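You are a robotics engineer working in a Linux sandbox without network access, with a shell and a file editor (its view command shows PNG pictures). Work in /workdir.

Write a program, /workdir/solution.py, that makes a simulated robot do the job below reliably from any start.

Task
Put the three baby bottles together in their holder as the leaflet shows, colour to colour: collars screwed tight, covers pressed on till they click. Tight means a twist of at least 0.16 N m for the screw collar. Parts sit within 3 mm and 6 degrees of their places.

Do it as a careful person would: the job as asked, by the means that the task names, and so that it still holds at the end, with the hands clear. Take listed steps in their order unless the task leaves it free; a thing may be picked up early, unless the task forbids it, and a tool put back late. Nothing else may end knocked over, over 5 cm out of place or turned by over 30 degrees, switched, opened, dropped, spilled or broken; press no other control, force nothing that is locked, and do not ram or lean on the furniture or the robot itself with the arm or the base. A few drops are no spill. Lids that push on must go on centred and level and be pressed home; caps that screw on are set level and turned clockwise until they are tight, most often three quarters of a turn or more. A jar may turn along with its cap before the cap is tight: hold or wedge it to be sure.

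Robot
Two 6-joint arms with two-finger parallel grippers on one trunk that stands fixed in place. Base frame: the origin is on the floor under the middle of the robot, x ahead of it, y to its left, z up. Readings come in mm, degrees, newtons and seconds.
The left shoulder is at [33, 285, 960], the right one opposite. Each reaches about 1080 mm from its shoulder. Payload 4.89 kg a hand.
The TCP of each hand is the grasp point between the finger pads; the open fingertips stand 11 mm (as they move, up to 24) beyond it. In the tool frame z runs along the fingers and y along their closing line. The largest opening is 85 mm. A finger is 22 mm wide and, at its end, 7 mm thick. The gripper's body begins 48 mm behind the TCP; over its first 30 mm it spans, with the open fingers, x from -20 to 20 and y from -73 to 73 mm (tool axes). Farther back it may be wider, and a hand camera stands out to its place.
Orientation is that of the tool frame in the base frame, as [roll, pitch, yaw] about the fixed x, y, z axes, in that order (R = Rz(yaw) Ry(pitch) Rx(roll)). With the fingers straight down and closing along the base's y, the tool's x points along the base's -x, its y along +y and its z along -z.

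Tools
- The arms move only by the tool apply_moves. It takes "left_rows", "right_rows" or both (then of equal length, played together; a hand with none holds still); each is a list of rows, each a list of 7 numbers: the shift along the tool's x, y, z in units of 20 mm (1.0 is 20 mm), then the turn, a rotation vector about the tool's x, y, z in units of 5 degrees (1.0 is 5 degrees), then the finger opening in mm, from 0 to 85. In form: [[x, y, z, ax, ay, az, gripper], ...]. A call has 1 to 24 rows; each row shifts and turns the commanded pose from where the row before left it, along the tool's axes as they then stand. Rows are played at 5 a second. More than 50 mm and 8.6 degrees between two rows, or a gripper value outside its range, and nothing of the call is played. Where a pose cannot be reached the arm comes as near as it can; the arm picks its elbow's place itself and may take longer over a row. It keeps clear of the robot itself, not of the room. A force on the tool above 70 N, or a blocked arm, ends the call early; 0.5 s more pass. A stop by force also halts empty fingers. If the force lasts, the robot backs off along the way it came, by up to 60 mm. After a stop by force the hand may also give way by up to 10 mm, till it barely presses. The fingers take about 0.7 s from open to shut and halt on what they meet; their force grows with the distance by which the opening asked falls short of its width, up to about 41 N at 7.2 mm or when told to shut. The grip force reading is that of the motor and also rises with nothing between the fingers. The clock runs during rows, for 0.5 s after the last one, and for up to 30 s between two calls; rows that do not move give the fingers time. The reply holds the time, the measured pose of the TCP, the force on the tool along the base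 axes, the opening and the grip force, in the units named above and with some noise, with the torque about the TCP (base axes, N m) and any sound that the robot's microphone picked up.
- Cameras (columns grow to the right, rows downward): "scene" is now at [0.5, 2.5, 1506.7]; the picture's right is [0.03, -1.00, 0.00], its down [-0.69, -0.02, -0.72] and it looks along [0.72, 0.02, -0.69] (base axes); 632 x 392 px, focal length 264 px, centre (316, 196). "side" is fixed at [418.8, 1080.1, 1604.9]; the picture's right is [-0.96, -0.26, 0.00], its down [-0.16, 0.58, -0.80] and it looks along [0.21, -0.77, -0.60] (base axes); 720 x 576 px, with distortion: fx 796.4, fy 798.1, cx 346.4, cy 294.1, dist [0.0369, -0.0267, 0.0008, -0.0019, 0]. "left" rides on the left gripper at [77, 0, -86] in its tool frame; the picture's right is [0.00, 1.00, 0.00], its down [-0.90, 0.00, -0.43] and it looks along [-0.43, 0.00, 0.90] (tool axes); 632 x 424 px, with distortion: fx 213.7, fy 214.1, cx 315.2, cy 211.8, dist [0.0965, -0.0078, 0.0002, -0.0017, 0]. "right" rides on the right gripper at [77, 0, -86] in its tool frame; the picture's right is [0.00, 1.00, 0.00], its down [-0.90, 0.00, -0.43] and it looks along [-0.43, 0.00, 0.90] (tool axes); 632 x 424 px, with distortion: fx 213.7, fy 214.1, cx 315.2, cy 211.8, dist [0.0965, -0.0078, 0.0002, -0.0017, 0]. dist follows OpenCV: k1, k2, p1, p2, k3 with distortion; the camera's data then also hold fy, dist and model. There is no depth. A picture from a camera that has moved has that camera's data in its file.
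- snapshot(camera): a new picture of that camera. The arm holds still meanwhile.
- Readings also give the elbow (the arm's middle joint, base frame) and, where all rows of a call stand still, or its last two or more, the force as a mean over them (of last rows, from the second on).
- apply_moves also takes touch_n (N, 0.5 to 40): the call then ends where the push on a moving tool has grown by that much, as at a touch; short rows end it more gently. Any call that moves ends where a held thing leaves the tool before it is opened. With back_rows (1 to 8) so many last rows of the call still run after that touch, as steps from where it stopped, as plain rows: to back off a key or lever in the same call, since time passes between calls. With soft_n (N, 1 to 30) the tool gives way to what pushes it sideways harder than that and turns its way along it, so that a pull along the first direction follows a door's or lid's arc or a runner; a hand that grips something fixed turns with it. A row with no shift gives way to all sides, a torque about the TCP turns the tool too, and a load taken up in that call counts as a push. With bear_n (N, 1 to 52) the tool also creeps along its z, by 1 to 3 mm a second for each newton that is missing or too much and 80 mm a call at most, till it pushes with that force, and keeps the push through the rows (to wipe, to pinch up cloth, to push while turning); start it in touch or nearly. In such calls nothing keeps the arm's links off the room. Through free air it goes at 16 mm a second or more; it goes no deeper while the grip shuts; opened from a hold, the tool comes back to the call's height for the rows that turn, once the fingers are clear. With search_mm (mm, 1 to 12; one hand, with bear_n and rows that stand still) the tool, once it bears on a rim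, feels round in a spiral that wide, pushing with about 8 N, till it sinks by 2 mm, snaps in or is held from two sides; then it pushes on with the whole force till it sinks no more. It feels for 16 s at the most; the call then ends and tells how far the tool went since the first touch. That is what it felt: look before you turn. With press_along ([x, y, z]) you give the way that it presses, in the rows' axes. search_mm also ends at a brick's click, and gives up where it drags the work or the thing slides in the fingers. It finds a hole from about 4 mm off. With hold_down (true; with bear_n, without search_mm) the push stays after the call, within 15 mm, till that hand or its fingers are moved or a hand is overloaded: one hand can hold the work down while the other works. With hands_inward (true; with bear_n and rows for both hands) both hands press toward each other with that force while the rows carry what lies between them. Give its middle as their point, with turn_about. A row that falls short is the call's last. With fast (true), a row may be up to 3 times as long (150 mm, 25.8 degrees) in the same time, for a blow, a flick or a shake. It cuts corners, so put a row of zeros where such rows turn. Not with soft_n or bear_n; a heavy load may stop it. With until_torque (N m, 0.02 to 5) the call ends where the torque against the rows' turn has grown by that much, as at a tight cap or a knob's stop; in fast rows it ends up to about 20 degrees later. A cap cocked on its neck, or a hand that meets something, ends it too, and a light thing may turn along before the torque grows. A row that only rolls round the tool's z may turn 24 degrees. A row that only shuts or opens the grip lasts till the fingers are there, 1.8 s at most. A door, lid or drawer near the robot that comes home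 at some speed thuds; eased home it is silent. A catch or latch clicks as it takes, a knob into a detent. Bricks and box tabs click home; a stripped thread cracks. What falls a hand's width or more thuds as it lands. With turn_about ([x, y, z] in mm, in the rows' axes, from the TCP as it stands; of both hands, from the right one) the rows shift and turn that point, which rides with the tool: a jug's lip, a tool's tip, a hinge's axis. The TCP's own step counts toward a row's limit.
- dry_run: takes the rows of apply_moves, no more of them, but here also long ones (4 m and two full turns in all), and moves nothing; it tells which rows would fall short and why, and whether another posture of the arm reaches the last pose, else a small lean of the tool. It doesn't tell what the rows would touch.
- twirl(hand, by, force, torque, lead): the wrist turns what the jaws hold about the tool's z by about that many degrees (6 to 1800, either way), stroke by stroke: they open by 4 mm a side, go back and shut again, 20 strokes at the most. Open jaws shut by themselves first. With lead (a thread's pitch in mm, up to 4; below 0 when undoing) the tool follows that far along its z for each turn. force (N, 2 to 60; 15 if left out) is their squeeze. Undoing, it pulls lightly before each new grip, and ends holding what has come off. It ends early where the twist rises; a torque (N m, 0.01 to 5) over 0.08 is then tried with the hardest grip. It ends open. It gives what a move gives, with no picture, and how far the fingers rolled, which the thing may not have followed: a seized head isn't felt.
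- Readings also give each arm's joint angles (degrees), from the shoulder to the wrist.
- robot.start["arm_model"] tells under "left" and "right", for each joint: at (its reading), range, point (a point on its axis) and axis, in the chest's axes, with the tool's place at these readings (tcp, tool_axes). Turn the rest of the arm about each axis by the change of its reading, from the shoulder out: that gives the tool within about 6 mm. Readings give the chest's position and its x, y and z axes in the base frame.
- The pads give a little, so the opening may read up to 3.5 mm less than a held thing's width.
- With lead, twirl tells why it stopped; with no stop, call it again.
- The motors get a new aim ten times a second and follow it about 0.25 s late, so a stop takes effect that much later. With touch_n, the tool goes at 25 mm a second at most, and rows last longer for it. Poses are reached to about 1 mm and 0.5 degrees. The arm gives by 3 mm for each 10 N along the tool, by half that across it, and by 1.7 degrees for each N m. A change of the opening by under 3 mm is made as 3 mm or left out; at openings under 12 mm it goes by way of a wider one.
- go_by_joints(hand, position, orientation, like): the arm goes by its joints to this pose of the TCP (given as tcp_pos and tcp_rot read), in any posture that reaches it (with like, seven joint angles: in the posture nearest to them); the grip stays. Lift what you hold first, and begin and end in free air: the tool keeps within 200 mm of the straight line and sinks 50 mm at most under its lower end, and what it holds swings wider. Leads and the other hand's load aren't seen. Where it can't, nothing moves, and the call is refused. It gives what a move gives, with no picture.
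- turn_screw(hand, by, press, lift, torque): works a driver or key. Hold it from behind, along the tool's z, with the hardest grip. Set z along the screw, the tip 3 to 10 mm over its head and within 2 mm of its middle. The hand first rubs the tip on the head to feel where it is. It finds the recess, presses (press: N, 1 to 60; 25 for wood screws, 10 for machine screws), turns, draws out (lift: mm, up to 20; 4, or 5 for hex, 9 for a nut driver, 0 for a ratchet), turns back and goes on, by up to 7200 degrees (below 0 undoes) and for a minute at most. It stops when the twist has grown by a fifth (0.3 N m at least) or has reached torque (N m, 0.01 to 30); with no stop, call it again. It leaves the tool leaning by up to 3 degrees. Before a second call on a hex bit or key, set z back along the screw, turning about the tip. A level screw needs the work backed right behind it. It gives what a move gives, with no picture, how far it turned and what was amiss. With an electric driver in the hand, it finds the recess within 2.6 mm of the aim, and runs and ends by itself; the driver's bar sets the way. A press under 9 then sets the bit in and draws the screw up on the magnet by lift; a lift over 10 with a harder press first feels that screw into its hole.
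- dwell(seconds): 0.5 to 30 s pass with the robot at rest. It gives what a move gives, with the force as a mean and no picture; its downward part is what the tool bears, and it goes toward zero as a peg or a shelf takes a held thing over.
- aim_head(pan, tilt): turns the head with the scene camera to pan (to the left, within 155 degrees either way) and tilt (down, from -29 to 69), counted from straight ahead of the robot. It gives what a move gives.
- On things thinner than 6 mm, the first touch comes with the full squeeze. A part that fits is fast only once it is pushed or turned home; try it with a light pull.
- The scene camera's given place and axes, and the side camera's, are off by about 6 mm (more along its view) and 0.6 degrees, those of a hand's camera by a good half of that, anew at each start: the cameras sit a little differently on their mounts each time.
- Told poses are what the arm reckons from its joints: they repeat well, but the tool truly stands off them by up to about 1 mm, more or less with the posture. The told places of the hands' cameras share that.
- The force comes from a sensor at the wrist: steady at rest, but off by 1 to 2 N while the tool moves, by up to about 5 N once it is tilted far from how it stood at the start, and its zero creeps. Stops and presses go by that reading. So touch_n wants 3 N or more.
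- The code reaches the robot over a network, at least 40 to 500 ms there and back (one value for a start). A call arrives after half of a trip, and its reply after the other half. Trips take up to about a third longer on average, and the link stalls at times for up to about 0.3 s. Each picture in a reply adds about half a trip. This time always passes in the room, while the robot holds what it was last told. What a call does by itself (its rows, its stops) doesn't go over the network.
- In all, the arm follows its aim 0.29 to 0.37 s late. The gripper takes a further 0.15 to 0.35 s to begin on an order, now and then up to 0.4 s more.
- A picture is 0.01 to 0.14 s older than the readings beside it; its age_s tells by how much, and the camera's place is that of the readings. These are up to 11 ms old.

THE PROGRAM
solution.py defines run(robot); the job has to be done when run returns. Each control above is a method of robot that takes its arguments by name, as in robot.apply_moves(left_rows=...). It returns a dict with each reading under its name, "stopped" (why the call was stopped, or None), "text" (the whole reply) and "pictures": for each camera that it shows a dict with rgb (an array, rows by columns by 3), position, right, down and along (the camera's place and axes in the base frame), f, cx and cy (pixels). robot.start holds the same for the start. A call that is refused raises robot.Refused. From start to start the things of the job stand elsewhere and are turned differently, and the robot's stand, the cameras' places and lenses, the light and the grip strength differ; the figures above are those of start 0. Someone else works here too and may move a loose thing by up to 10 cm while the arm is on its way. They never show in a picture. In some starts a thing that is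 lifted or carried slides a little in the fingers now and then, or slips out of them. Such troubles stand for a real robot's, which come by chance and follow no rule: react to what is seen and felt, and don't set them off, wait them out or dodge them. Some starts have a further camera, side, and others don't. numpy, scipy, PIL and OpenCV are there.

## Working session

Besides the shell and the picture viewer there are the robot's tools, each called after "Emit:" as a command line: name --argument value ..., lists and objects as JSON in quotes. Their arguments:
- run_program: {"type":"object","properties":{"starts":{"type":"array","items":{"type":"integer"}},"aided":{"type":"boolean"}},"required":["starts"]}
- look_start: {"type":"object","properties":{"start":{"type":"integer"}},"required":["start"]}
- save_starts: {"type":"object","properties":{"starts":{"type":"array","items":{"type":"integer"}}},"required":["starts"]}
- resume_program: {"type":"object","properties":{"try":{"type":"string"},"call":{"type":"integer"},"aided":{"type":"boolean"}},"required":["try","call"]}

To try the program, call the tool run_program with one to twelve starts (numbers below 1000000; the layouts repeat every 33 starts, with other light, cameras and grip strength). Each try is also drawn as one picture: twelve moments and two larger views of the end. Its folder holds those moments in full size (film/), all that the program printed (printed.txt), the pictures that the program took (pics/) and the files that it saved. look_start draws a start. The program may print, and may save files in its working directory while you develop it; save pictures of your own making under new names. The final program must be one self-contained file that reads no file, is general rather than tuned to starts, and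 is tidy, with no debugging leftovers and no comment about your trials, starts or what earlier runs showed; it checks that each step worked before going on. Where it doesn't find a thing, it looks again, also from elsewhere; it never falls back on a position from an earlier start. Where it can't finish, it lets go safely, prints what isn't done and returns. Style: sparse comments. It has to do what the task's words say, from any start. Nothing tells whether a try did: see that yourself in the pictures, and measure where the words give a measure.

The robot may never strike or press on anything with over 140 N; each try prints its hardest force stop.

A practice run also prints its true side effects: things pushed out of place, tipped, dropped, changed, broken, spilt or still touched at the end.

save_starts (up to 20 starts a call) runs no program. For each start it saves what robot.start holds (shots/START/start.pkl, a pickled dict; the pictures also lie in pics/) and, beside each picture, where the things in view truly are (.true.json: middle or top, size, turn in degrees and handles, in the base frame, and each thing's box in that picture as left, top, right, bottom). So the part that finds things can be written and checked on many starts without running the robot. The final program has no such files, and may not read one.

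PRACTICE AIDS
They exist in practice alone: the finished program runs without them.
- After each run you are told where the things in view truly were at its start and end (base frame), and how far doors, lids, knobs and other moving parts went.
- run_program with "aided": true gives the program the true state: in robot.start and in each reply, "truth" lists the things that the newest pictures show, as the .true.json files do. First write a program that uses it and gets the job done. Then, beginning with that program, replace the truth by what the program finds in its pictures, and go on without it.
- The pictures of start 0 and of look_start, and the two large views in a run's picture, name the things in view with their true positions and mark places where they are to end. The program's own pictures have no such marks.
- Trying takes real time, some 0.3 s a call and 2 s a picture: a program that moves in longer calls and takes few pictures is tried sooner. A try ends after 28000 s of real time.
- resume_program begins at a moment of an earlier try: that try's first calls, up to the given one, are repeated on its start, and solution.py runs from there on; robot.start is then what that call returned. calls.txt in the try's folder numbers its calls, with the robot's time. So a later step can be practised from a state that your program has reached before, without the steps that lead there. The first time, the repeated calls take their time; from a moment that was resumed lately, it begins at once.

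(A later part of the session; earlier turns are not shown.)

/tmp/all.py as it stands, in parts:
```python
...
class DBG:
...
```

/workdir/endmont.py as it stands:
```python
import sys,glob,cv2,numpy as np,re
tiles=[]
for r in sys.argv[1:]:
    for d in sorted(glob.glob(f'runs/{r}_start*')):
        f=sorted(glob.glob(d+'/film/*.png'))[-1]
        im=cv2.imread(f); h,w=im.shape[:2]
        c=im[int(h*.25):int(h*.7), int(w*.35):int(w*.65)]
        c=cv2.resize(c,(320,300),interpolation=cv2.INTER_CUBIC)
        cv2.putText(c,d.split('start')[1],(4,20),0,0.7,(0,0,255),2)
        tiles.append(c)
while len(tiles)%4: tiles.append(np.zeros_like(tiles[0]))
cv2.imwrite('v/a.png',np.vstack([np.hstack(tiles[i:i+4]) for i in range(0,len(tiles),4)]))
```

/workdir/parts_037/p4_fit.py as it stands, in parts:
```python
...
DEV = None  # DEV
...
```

Emit:
run_program --starts '[33016,33017,33018,33020,33022]'

```text
start 33016: the program ran to its end; ended at 859 s after 449 calls; force stops 0; side effects: none; picture: runs/041_start33016/film.png
truly, at the start (base frame, mm): bottle holder middle [697.0, 37.0, 755.0], turned 7.0 degrees; feeding bottle middle [673.0, 248.0, 799.0], turned 177.0 degrees; vent tube middle [734.0, -233.0, 761.0], turned 164.0 degrees; rubber teat middle [634.0, -195.0, 768.0], turned 21.0 degrees; feeding bottle middle [508.0, 240.0, 799.0], turned 162.0 degrees; vent tube middle [841.0, -320.0, 782.0], turned -20.0 degrees; rubber teat middle [732.0, -321.0, 768.0], turned 53.0 degrees; feeding bottle middle [761.0, 380.0, 799.0], turned -36.0 degrees; vent tube middle [807.0, -268.0, 756.0], turned 105.0 degrees; rubber teat middle [846.0, -396.0, 764.0], turned -67.0 degrees; screw collar middle [580.0, -435.0, 758.0], turned 30.0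 degrees; teat cover middle [562.0, 148.0, 771.0], turned 168.0 degrees; screw collar middle [560.0, -202.0, 758.0], turned -23.0 degrees; teat cover middle [658.0, 408.0, 769.0], turned 54.0 degrees; screw collar middle [763.0, -470.0, 754.0], turned -175.0 degrees; teat cover middle [751.0, 273.0, 771.0], turned -25.0 degrees
truly, at the end (base frame, mm): bottle holder middle [698.0, 38.0, 755.0], turned 6.0 degrees; feeding bottle middle [613.0, 28.0, 803.0], turned 133.0 degrees; vent tube middle [699.0, 39.0, 828.0], turned 85.0 degrees; rubber teat middle [613.0, 29.0, 876.0], turned 27.0 degrees; feeding bottle middle [699.0, 38.0, 803.0], turned 95.0 degrees; vent tube middle [783.0, 48.0, 828.0], turned -31.0 degrees; rubber teat middle [784.0, 48.0, 876.0], turned 58.0 degrees; feeding bottle middle [784.0, 48.0, 803.0], turned -101.0 degrees; vent tube middle [613.0, 29.0, 828.0], turned -80.0 degrees; rubber teat middle [699.0, 39.0, 876.0], turned -40.0 degrees; screw collar middle [613.0, 28.0, 854.0], turned -89.0 degrees; teat cover middle [613.0, 28.0, 880.0], turned 144.0 degrees; screw collar middle [699.0, 38.0, 854.0], turned 113.0 degrees; teat cover middle [699.0, 38.0, 880.0], turned -22.0 degrees; screw collar middle [784.0, 48.0, 854.0], turned -6.0 degrees; teat cover middle [784.0, 48.0, 880.0], turned -55.0 degrees
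The three bottles are assembled.

start 33017: the program ran to its end; ended at 1178 s after 504 calls; force stops 0; side effects: none; picture: runs/041_start33017/film.png
truly, at the start (base frame, mm): bottle holder middle [756.0, 119.0, 755.0], turned 36.0 degrees; feeding bottle middle [804.0, 488.0, 799.0], turned -82.0 degrees; vent tube middle [812.0, -16.0, 756.0], turned 25.0 degrees; rubber teat middle [579.0, -45.0, 768.0], turned -139.0 degrees; feeding bottle middle [660.0, 268.0, 766.0], turned 166.0 degrees; vent tube middle [902.0, -223.0, 782.0], turned 90.0 degrees; rubber teat middle [802.0, -192.0, 768.0], turned 57.0 degrees; feeding bottle middle [694.0, 478.0, 799.0], turned 8.0 degrees; vent tube middle [622.0, -114.0, 761.0], turned -4.0 degrees; rubber teat middle [534.0, -296.0, 760.0], turned 131.0 degrees; screw collar middle [592.0, -197.0, 758.0], turned -75.0 degrees; teat cover middle [855.0, 294.0, 767.0], turned -179.0 degrees; screw collar middle [891.0, -67.0, 755.0], turned -149.0 degrees; teat cover middle [590.0, 489.0, 771.0], turned -4.0 degrees; screw collar middle [712.0, -317.0, 755.0], turned -72.0 degrees; teat cover middle [704.0, 565.0, 771.0], turned -11.0 degrees
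truly, at the end (base frame, mm): bottle holder middle [756.0, 120.0, 755.0], turned 37.0 degrees; feeding bottle middle [688.0, 68.0, 803.0], turned -96.0 degrees; vent tube middle [688.0, 68.0, 828.0], turned 11.0 degrees; rubber teat middle [687.0, 68.0, 876.0], turned -106.0 degrees; feeding bottle middle [757.0, 120.0, 803.0], turned -175.0 degrees; vent tube middle [826.0, 171.0, 828.0], turned 94.0 degrees; rubber teat middle [826.0, 171.0, 876.0], turned 17.0 degrees; feeding bottle middle [826.0, 171.0, 803.0], turned -15.0 degrees; vent tube middle [757.0, 119.0, 828.0], turned 62.0 degrees; rubber teat middle [757.0, 120.0, 876.0], turned 164.0 degrees; screw collar middle [688.0, 68.0, 854.0], turned 90.0 degrees; teat cover middle [688.0, 68.0, 880.0], turned 142.0 degrees; screw collar middle [757.0, 120.0, 854.0], turned 44.0 degrees; teat cover middle [757.0, 120.0, 880.0], turned -49.0 degrees; screw collar middle [826.0, 171.0, 854.0], turned -141.0 degrees; teat cover middle [826.0, 171.0, 880.0], turned -71.0 degrees
The three bottles are assembled.

start 33018: the program ran to its end; ended at 933 s after 468 calls; force stops 0; side effects: none; picture: runs/041_start33018/film.png
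truly, at the start (base frame, mm): bottle holder middle [816.0, 91.0, 755.0], turned -14.0 degrees; feeding bottle middle [816.0, 426.0, 799.0], turned -55.0 degrees; vent tube middle [838.0, -61.0, 756.0], turned -141.0 degrees; rubber teat middle [739.0, -82.0, 768.0], turned -101.0 degrees; feeding bottle middle [922.0, 280.0, 799.0], turned 0.0 degrees; vent tube middle [911.0, -258.0, 782.0], turned -79.0 degrees; rubber teat middle [843.0, -237.0, 768.0], turned -119.0 degrees; feeding bottle middle [899.0, 575.0, 766.0], turned -4.0 degrees; vent tube middle [908.0, -168.0, 782.0], turned 34.0 degrees; rubber teat middle [666.0, -379.0, 760.0], turned -64.0 degrees; screw collar middle [738.0, -202.0, 758.0], turned -78.0 degrees; teat cover middle [665.0, 299.0, 771.0], turned 107.0 degrees; screw collar middle [632.0, -78.0, 758.0], turned -47.0 degrees; teat cover middle [638.0, 380.0, 771.0], turned 64.0 degrees; screw collar middle [810.0, -369.0, 750.0], turned 96.0 degrees; teat cover middle [740.0, 522.0, 768.0], turned -32.0 degrees
truly, at the end (base frame, mm): bottle holder middle [792.0, 105.0, 755.0], turned -14.0 degrees; feeding bottle middle [710.0, 126.0, 803.0], turned -75.0 degrees; vent tube middle [877.0, 84.0, 828.0], turned 120.0 degrees; rubber teat middle [793.0, 105.0, 876.0], turned -102.0 degrees; feeding bottle middle [793.0, 105.0, 803.0], turned 5.0 degrees; vent tube middle [710.0, 125.0, 828.0], turned -50.0 degrees; rubber teat middle [876.0, 84.0, 876.0], turned 159.0 degrees; feeding bottle middle [876.0, 84.0, 803.0], turned -70.0 degrees; vent tube middle [793.0, 105.0, 828.0], turned 65.0 degrees; rubber teat middle [710.0, 126.0, 876.0], turned 4.0 degrees; screw collar middle [710.0, 126.0, 854.0], turned 142.0 degrees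; teat cover middle [710.0, 126.0, 880.0], turned 77.0 degrees; screw collar middle [793.0, 105.0, 854.0], turned 163.0 degrees; teat cover middle [793.0, 105.0, 880.0], turned 34.0 degrees; screw collar middle [876.0, 84.0, 854.0], turned -60.0 degrees; teat cover middle [876.0, 84.0, 880.0], turned -124.0 degrees
Note: a bottle has been moved.
The three bottles are assembled.

start 33020: the program ran to its end; ended at 1061 s after 506 calls; force stops 0; side effects: none; picture: runs/041_start33020/film.png
truly, at the start (base frame, mm): bottle holder middle [803.0, 81.0, 755.0], turned 174.0 degrees; feeding bottle middle [762.0, 414.0, 799.0], turned 6.0 degrees; vent tube middle [820.0, -93.0, 761.0], turned -151.0 degrees; rubber teat middle [743.0, -63.0, 768.0], turned 106.0 degrees; feeding bottle middle [907.0, 304.0, 799.0], turned -1.0 degrees; vent tube middle [597.0, -199.0, 782.0], turned -41.0 degrees; rubber teat middle [898.0, -171.0, 768.0], turned 42.0 degrees; feeding bottle middle [721.0, 490.0, 799.0], turned -81.0 degrees; vent tube middle [794.0, -190.0, 761.0], turned 122.0 degrees; rubber teat middle [733.0, -174.0, 768.0], turned -75.0 degrees; screw collar middle [889.0, -322.0, 754.0], turned -24.0 degrees; teat cover middle [722.0, 325.0, 771.0], turned 12.0 degrees; screw collar middle [592.0, -62.0, 755.0], turned 77.0 degrees; teat cover middle [895.0, 426.0, 771.0], turned -105.0 degrees; screw collar middle [653.0, -323.0, 754.0], turned 38.0 degrees; teat cover middle [659.0, 580.0, 767.0], turned 71.0 degrees
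truly, at the end (base frame, mm): bottle holder middle [790.0, 85.0, 755.0], turned 174.0 degrees; feeding bottle middle [877.0, 77.0, 803.0], turned -34.0 degrees; vent tube middle [877.0, 77.0, 828.0], turned -154.0 degrees; rubber teat middle [790.0, 85.0, 876.0], turned 104.0 degrees; feeding bottle middle [791.0, 85.0, 803.0], turned -16.0 degrees; vent tube middle [790.0, 84.0, 828.0], turned -13.0 degrees; rubber teat middle [877.0, 77.0, 876.0], turned 49.0 degrees; feeding bottle middle [706.0, 94.0, 803.0], turned -105.0 degrees; vent tube middle [706.0, 94.0, 828.0], turned -165.0 degrees; rubber teat middle [706.0, 94.0, 876.0], turned -55.0 degrees; screw collar middle [877.0, 77.0, 854.0], turned -123.0 degrees; teat cover middle [877.0, 77.0, 880.0], turned 57.0 degrees; screw collar middle [791.0, 85.0, 854.0], turned -116.0 degrees; teat cover middle [791.0, 85.0, 880.0], turned -157.0 degrees; screw collar middle [706.0, 94.0, 854.0], turned -146.0 degrees; teat cover middle [706.0, 94.0, 880.0], turned 29.0 degrees
Note: the fingers missed the cover.
The three bottles are assembled.

start 33022: the program ran to its end; ended at 1010 s after 526 calls; force stops 0; side effects: none; picture: runs/041_start33022/film.png
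truly, at the start (base frame, mm): bottle holder middle [657.0, 45.0, 755.0], turned 173.0 degrees; feeding bottle middle [659.0, 321.0, 799.0], turned -88.0 degrees; vent tube middle [751.0, -165.0, 761.0], turned 134.0 degrees; rubber teat middle [665.0, -184.0, 768.0], turned -90.0 degrees; feeding bottle middle [515.0, 265.0, 799.0], turned 166.0 degrees; vent tube middle [791.0, -420.0, 782.0], turned -22.0 degrees; rubber teat middle [659.0, -410.0, 766.0], turned 134.0 degrees; feeding bottle middle [518.0, 353.0, 799.0], turned -119.0 degrees; vent tube middle [833.0, -335.0, 782.0], turned 131.0 degrees; rubber teat middle [860.0, -239.0, 760.0], turned 162.0 degrees; screw collar middle [641.0, -262.0, 758.0], turned 21.0 degrees; teat cover middle [803.0, 229.0, 771.0], turned -57.0 degrees; screw collar middle [568.0, -159.0, 758.0], turned -7.0 degrees; teat cover middle [760.0, 398.0, 771.0], turned 30.0 degrees; screw collar middle [559.0, -433.0, 750.0], turned -162.0 degrees; teat cover middle [570.0, 466.0, 769.0], turned -144.0 degrees
truly, at the end (base frame, mm): bottle holder middle [659.0, 46.0, 755.0], turned 173.0 degrees; feeding bottle middle [745.0, 35.0, 803.0], turned 174.0 degrees; vent tube middle [745.0, 35.0, 828.0], turned 7.0 degrees; rubber teat middle [574.0, 56.0, 876.0], turned -82.0 degrees; feeding bottle middle [660.0, 45.0, 803.0], turned 168.0 degrees; vent tube middle [574.0, 56.0, 828.0], turned 31.0 degrees; rubber teat middle [745.0, 34.0, 876.0], turned 47.0 degrees; feeding bottle middle [574.0, 56.0, 803.0], turned -142.0 degrees; vent tube middle [659.0, 46.0, 828.0], turned 138.0 degrees; rubber teat middle [660.0, 46.0, 876.0], turned -157.0 degrees; screw collar middle [745.0, 35.0, 854.0], turned 103.0 degrees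; teat cover middle [745.0, 35.0, 880.0], turned -87.0 degrees; screw collar middle [660.0, 45.0, 854.0], turned -147.0 degrees; teat cover middle [660.0, 45.0, 880.0], turned 29.0 degrees; screw collar middle [574.0, 56.0, 854.0], turned 22.0 degrees; teat cover middle [574.0, 56.0, 880.0], turned -109.0 degrees
Note: the cover slipped out of the fingers.
Note: the cover slipped out of the fingers.
The three bottles are assembled.
```

Emit:
run_program --starts '[330023,330024,330026,330027]'

```text
start 330023: the program ran to its end; ended at 1102 s after 545 calls; force stops 0; side effects: none; picture: runs/042_start330023/film.png
truly, at the start (base frame, mm): bottle holder middle [795.0, -66.0, 755.0], turned -159.0 degrees; feeding bottle middle [678.0, 443.0, 765.0], turned -7.0 degrees; vent tube middle [932.0, -255.0, 782.0], turned 137.0 degrees; rubber teat middle [699.0, -266.0, 768.0], turned 15.0 degrees; feeding bottle middle [793.0, 137.0, 799.0], turned 123.0 degrees; vent tube middle [937.0, -446.0, 756.0], turned 67.0 degrees; rubber teat middle [632.0, -531.0, 760.0], turned 41.0 degrees; feeding bottle middle [722.0, 246.0, 799.0], turned -140.0 degrees; vent tube middle [864.0, -315.0, 761.0], turned 76.0 degrees; rubber teat middle [844.0, -417.0, 768.0], turned 56.0 degrees; screw collar middle [746.0, -502.0, 755.0], turned -110.0 degrees; teat cover middle [917.0, 162.0, 771.0], turned 77.0 degrees; screw collar middle [616.0, -247.0, 758.0], turned -43.0 degrees; teat cover middle [639.0, 238.0, 771.0], turned 98.0 degrees; screw collar middle [701.0, -344.0, 758.0], turned -169.0 degrees; teat cover middle [757.0, 340.0, 771.0], turned -72.0 degrees
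truly, at the end (base frame, mm): bottle holder middle [771.0, -68.0, 755.0], turned -159.0 degrees; feeding bottle middle [852.0, -38.0, 803.0], turned -93.0 degrees; vent tube middle [773.0, -68.0, 828.0], turned 86.0 degrees; rubber teat middle [772.0, -67.0, 876.0], turned 24.0 degrees; feeding bottle middle [772.0, -67.0, 803.0], turned 87.0 degrees; vent tube middle [851.0, -37.0, 828.0], turned -4.0 degrees; rubber teat middle [691.0, -98.0, 876.0], turned 44.0 degrees; feeding bottle middle [692.0, -98.0, 803.0], turned -166.0 degrees; vent tube middle [691.0, -99.0, 828.0], turned 158.0 degrees; rubber teat middle [851.0, -37.0, 876.0], turned 82.0 degrees; screw collar middle [852.0, -38.0, 854.0], turned 130.0 degrees; teat cover middle [852.0, -38.0, 880.0], turned 62.0 degrees; screw collar middle [772.0, -67.0, 854.0], turned 132.0 degrees; teat cover middle [772.0, -67.0, 880.0], turned 22.0 degrees; screw collar middle [692.0, -98.0, 854.0], turned 5.0 degrees; teat cover middle [692.0, -98.0, 880.0], turned -132.0 degrees
The three bottles are assembled.

start 330024: the program ran to its end; ended at 909 s after 452 calls; force stops 0; side effects: none; picture: runs/042_start330024/film.png
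truly, at the start (base frame, mm): bottle holder middle [729.0, 124.0, 755.0], turned 54.0 degrees; feeding bottle middle [884.0, 408.0, 799.0], turned 12.0 degrees; vent tube middle [870.0, -84.0, 794.0], turned -90.0 degrees; rubber teat middle [781.0, -71.0, 768.0], turned -87.0 degrees; feeding bottle middle [953.0, 256.0, 766.0], turned 11.0 degrees; vent tube middle [870.0, -170.0, 794.0], turned -90.0 degrees; rubber teat middle [795.0, -143.0, 768.0], turned 56.0 degrees; feeding bottle middle [700.0, 548.0, 799.0], turned -99.0 degrees; vent tube middle [821.0, -322.0, 756.0], turned -146.0 degrees; rubber teat middle [747.0, -290.0, 768.0], turned -173.0 degrees; screw collar middle [933.0, -231.0, 756.0], turned 81.0 degrees; teat cover middle [649.0, 319.0, 771.0], turned 40.0 degrees; screw collar middle [592.0, -58.0, 755.0], turned 1.0 degrees; teat cover middle [623.0, 476.0, 771.0], turned -168.0 degrees; screw collar middle [587.0, -272.0, 754.0], turned -13.0 degrees; teat cover middle [699.0, 408.0, 771.0], turned -171.0 degrees
truly, at the end (base frame, mm): bottle holder middle [732.0, 125.0, 755.0], turned 54.0 degrees; feeding bottle middle [681.0, 56.0, 803.0], turned -10.0 degrees; vent tube middle [784.0, 194.0, 828.0], turned -77.0 degrees; rubber teat middle [732.0, 124.0, 876.0], turned -77.0 degrees; feeding bottle middle [732.0, 124.0, 803.0], turned -34.0 degrees; vent tube middle [732.0, 124.0, 828.0], turned -71.0 degrees; rubber teat middle [784.0, 194.0, 876.0], turned 84.0 degrees; feeding bottle middle [783.0, 194.0, 803.0], turned -147.0 degrees; vent tube middle [681.0, 55.0, 828.0], turned -84.0 degrees; rubber teat middle [681.0, 55.0, 876.0], turned 167.0 degrees; screw collar middle [681.0, 56.0, 854.0], turned -62.0 degrees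; teat cover middle [681.0, 56.0, 880.0], turned 25.0 degrees; screw collar middle [732.0, 124.0, 854.0], turned -163.0 degrees; teat cover middle [732.0, 124.0, 880.0], turned -168.0 degrees; screw collar middle [783.0, 194.0, 854.0], turned -139.0 degrees; teat cover middle [783.0, 194.0, 880.0], turned -171.0 degrees
The three bottles are assembled.

start 330026: the program ran to its end; ended at 962 s after 490 calls; force stops 0; side effects: none; picture: runs/042_start330026/film.png
truly, at the start (base frame, mm): bottle holder middle [702.0, -6.0, 755.0], turned -157.0 degrees; feeding bottle middle [681.0, 283.0, 799.0], turned -164.0 degrees; vent tube middle [800.0, -209.0, 756.0], turned 170.0 degrees; rubber teat middle [681.0, -226.0, 768.0], turned 32.0 degrees; feeding bottle middle [888.0, 193.0, 786.0], turned -53.0 degrees; vent tube middle [795.0, -325.0, 761.0], turned 134.0 degrees; rubber teat middle [623.0, -323.0, 768.0], turned -92.0 degrees; feeding bottle middle [778.0, 364.0, 799.0], turned -51.0 degrees; vent tube middle [639.0, -481.0, 782.0], turned 81.0 degrees; rubber teat middle [492.0, -372.0, 765.0], turned -72.0 degrees; screw collar middle [733.0, -475.0, 754.0], turned 111.0 degrees; teat cover middle [489.0, 219.0, 768.0], turned -160.0 degrees; screw collar middle [567.0, -195.0, 758.0], turned -177.0 degrees; teat cover middle [585.0, 224.0, 771.0], turned -58.0 degrees; screw collar middle [492.0, -471.0, 750.0], turned 177.0 degrees; teat cover middle [549.0, 328.0, 771.0], turned 51.0 degrees
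truly, at the end (base frame, mm): bottle holder middle [702.0, -5.0, 755.0], turned -157.0 degrees; feeding bottle middle [781.0, 28.0, 803.0], turned 120.0 degrees; vent tube middle [782.0, 28.0, 828.0], turned 61.0 degrees; rubber teat middle [702.0, -6.0, 876.0], turned 11.0 degrees; feeding bottle middle [702.0, -6.0, 803.0], turned -131.0 degrees; vent tube middle [702.0, -6.0, 828.0], turned 94.0 degrees; rubber teat middle [781.0, 28.0, 876.0], turned -95.0 degrees; feeding bottle middle [623.0, -39.0, 803.0], turned -134.0 degrees; vent tube middle [624.0, -39.0, 828.0], turned 72.0 degrees; rubber teat middle [623.0, -39.0, 876.0], turned -64.0 degrees; screw collar middle [781.0, 28.0, 854.0], turned -87.0 degrees; teat cover middle [781.0, 28.0, 880.0], turned -102.0 degrees; screw collar middle [702.0, -6.0, 854.0], turned 40.0 degrees; teat cover middle [702.0, -6.0, 880.0], turned -117.0 degrees; screw collar middle [623.0, -39.0, 854.0], turned 15.0 degrees; teat cover middle [623.0, -39.0, 880.0], turned 51.0 degrees
The three bottles are assembled.

start 330027: the program ran to its end; ended at 954 s after 431 calls; force stops 0; side effects: none; picture: runs/042_start330027/film.png
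truly, at the start (base frame, mm): bottle holder middle [717.0, 164.0, 755.0], turned -178.0 degrees; feeding bottle middle [845.0, 432.0, 799.0], turned -160.0 degrees; vent tube middle [770.0, -71.0, 761.0], turned 132.0 degrees; rubber teat middle [715.0, -84.0, 768.0], turned -90.0 degrees; feeding bottle middle [645.0, 302.0, 799.0], turned 14.0 degrees; vent tube middle [845.0, -325.0, 782.0], turned 38.0 degrees; rubber teat middle [730.0, -138.0, 768.0], turned 96.0 degrees; feeding bottle middle [657.0, 380.0, 799.0], turned -84.0 degrees; vent tube middle [679.0, -327.0, 782.0], turned 71.0 degrees; rubber teat middle [567.0, -335.0, 760.0], turned -62.0 degrees; screw collar middle [567.0, -237.0, 758.0], turned -123.0 degrees; teat cover middle [542.0, 369.0, 768.0], turned -37.0 degrees; screw collar middle [628.0, -32.0, 756.0], turned 133.0 degrees; teat cover middle [772.0, 448.0, 771.0], turned -84.0 degrees; screw collar middle [536.0, -147.0, 754.0], turned 125.0 degrees; teat cover middle [586.0, 581.0, 767.0], turned -103.0 degrees
truly, at the end (base frame, mm): bottle holder middle [715.0, 165.0, 755.0], turned -178.0 degrees; feeding bottle middle [802.0, 168.0, 803.0], turned 129.0 degrees; vent tube middle [802.0, 168.0, 828.0], turned 77.0 degrees; rubber teat middle [802.0, 168.0, 876.0], turned -84.0 degrees; feeding bottle middle [716.0, 164.0, 803.0], turned -5.0 degrees; vent tube middle [630.0, 161.0, 828.0], turned 81.0 degrees; rubber teat middle [715.0, 165.0, 876.0], turned 62.0 degrees; feeding bottle middle [629.0, 161.0, 803.0], turned -121.0 degrees; vent tube middle [715.0, 164.0, 828.0], turned 112.0 degrees; rubber teat middle [630.0, 161.0, 876.0], turned 6.0 degrees; screw collar middle [802.0, 168.0, 854.0], turned 54.0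 degrees; teat cover middle [802.0, 168.0, 880.0], turned -126.0 degrees; screw collar middle [716.0, 164.0, 854.0], turned -52.0 degrees; teat cover middle [716.0, 164.0, 880.0], turned -99.0 degrees; screw collar middle [629.0, 161.0, 854.0], turned -13.0 degrees; teat cover middle [629.0, 161.0, 880.0], turned 168.0 degrees
The three bottles are assembled.
```

```bash
cd /workdir; sed -i 's/(320,300)/(213,200)/; s/len(tiles)%4/len(tiles)%6/; s/tiles\[i:i+4\]/tiles[i:i+6]/; s/len(tiles),4)/len(tiles),6)/' endmont.py; python endmont.py 039 040 041 042
cmp solution.py runs/042_start330027/solution.py && echo same; grep -c "DEV\|DBG\|open(\|truth" solution.py
cat runs/0{37,38,39,40,41,42}_start*/printed.txt | sort | uniq -c; grep -l slipped runs/0{37,38,39,40,41,42}_start*/printed.txt | wc -l
```

```text
same
0
      3 Note: a bottle has been moved.
      1 Note: a vent has been moved.
      3 Note: the bottle slipped out of the fingers.
      1 Note: the collar slipped out of the fingers.
      3 Note: the cover slipped out of the fingers.
      1 Note: the fingers missed the cover.
      1 Note: the fingers missed the teat.
      1 Note: the teat slipped out of the fingers.
      2 Note: the vent slipped out of the fingers.
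      1 Note: the vent would not go into place.
     33 The three bottles are assembled.
7
```

View /workdir/v/a.png

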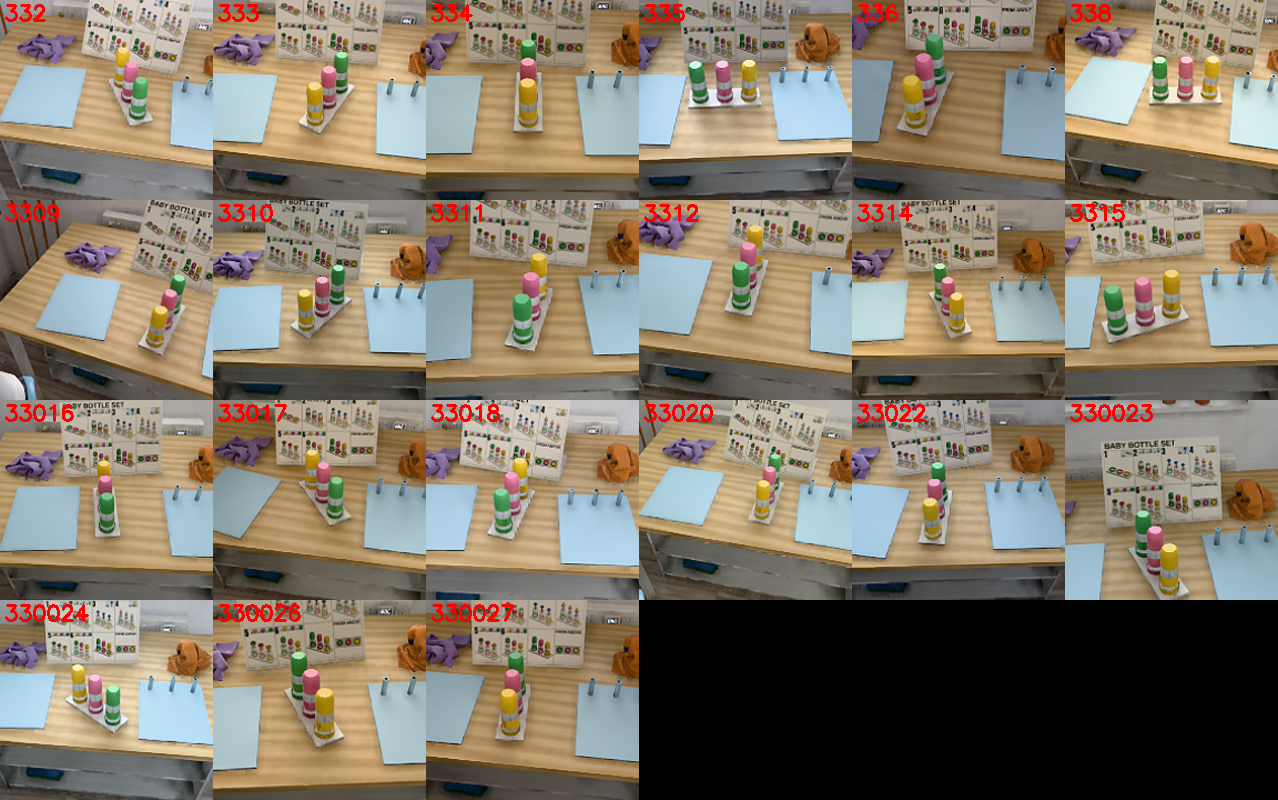

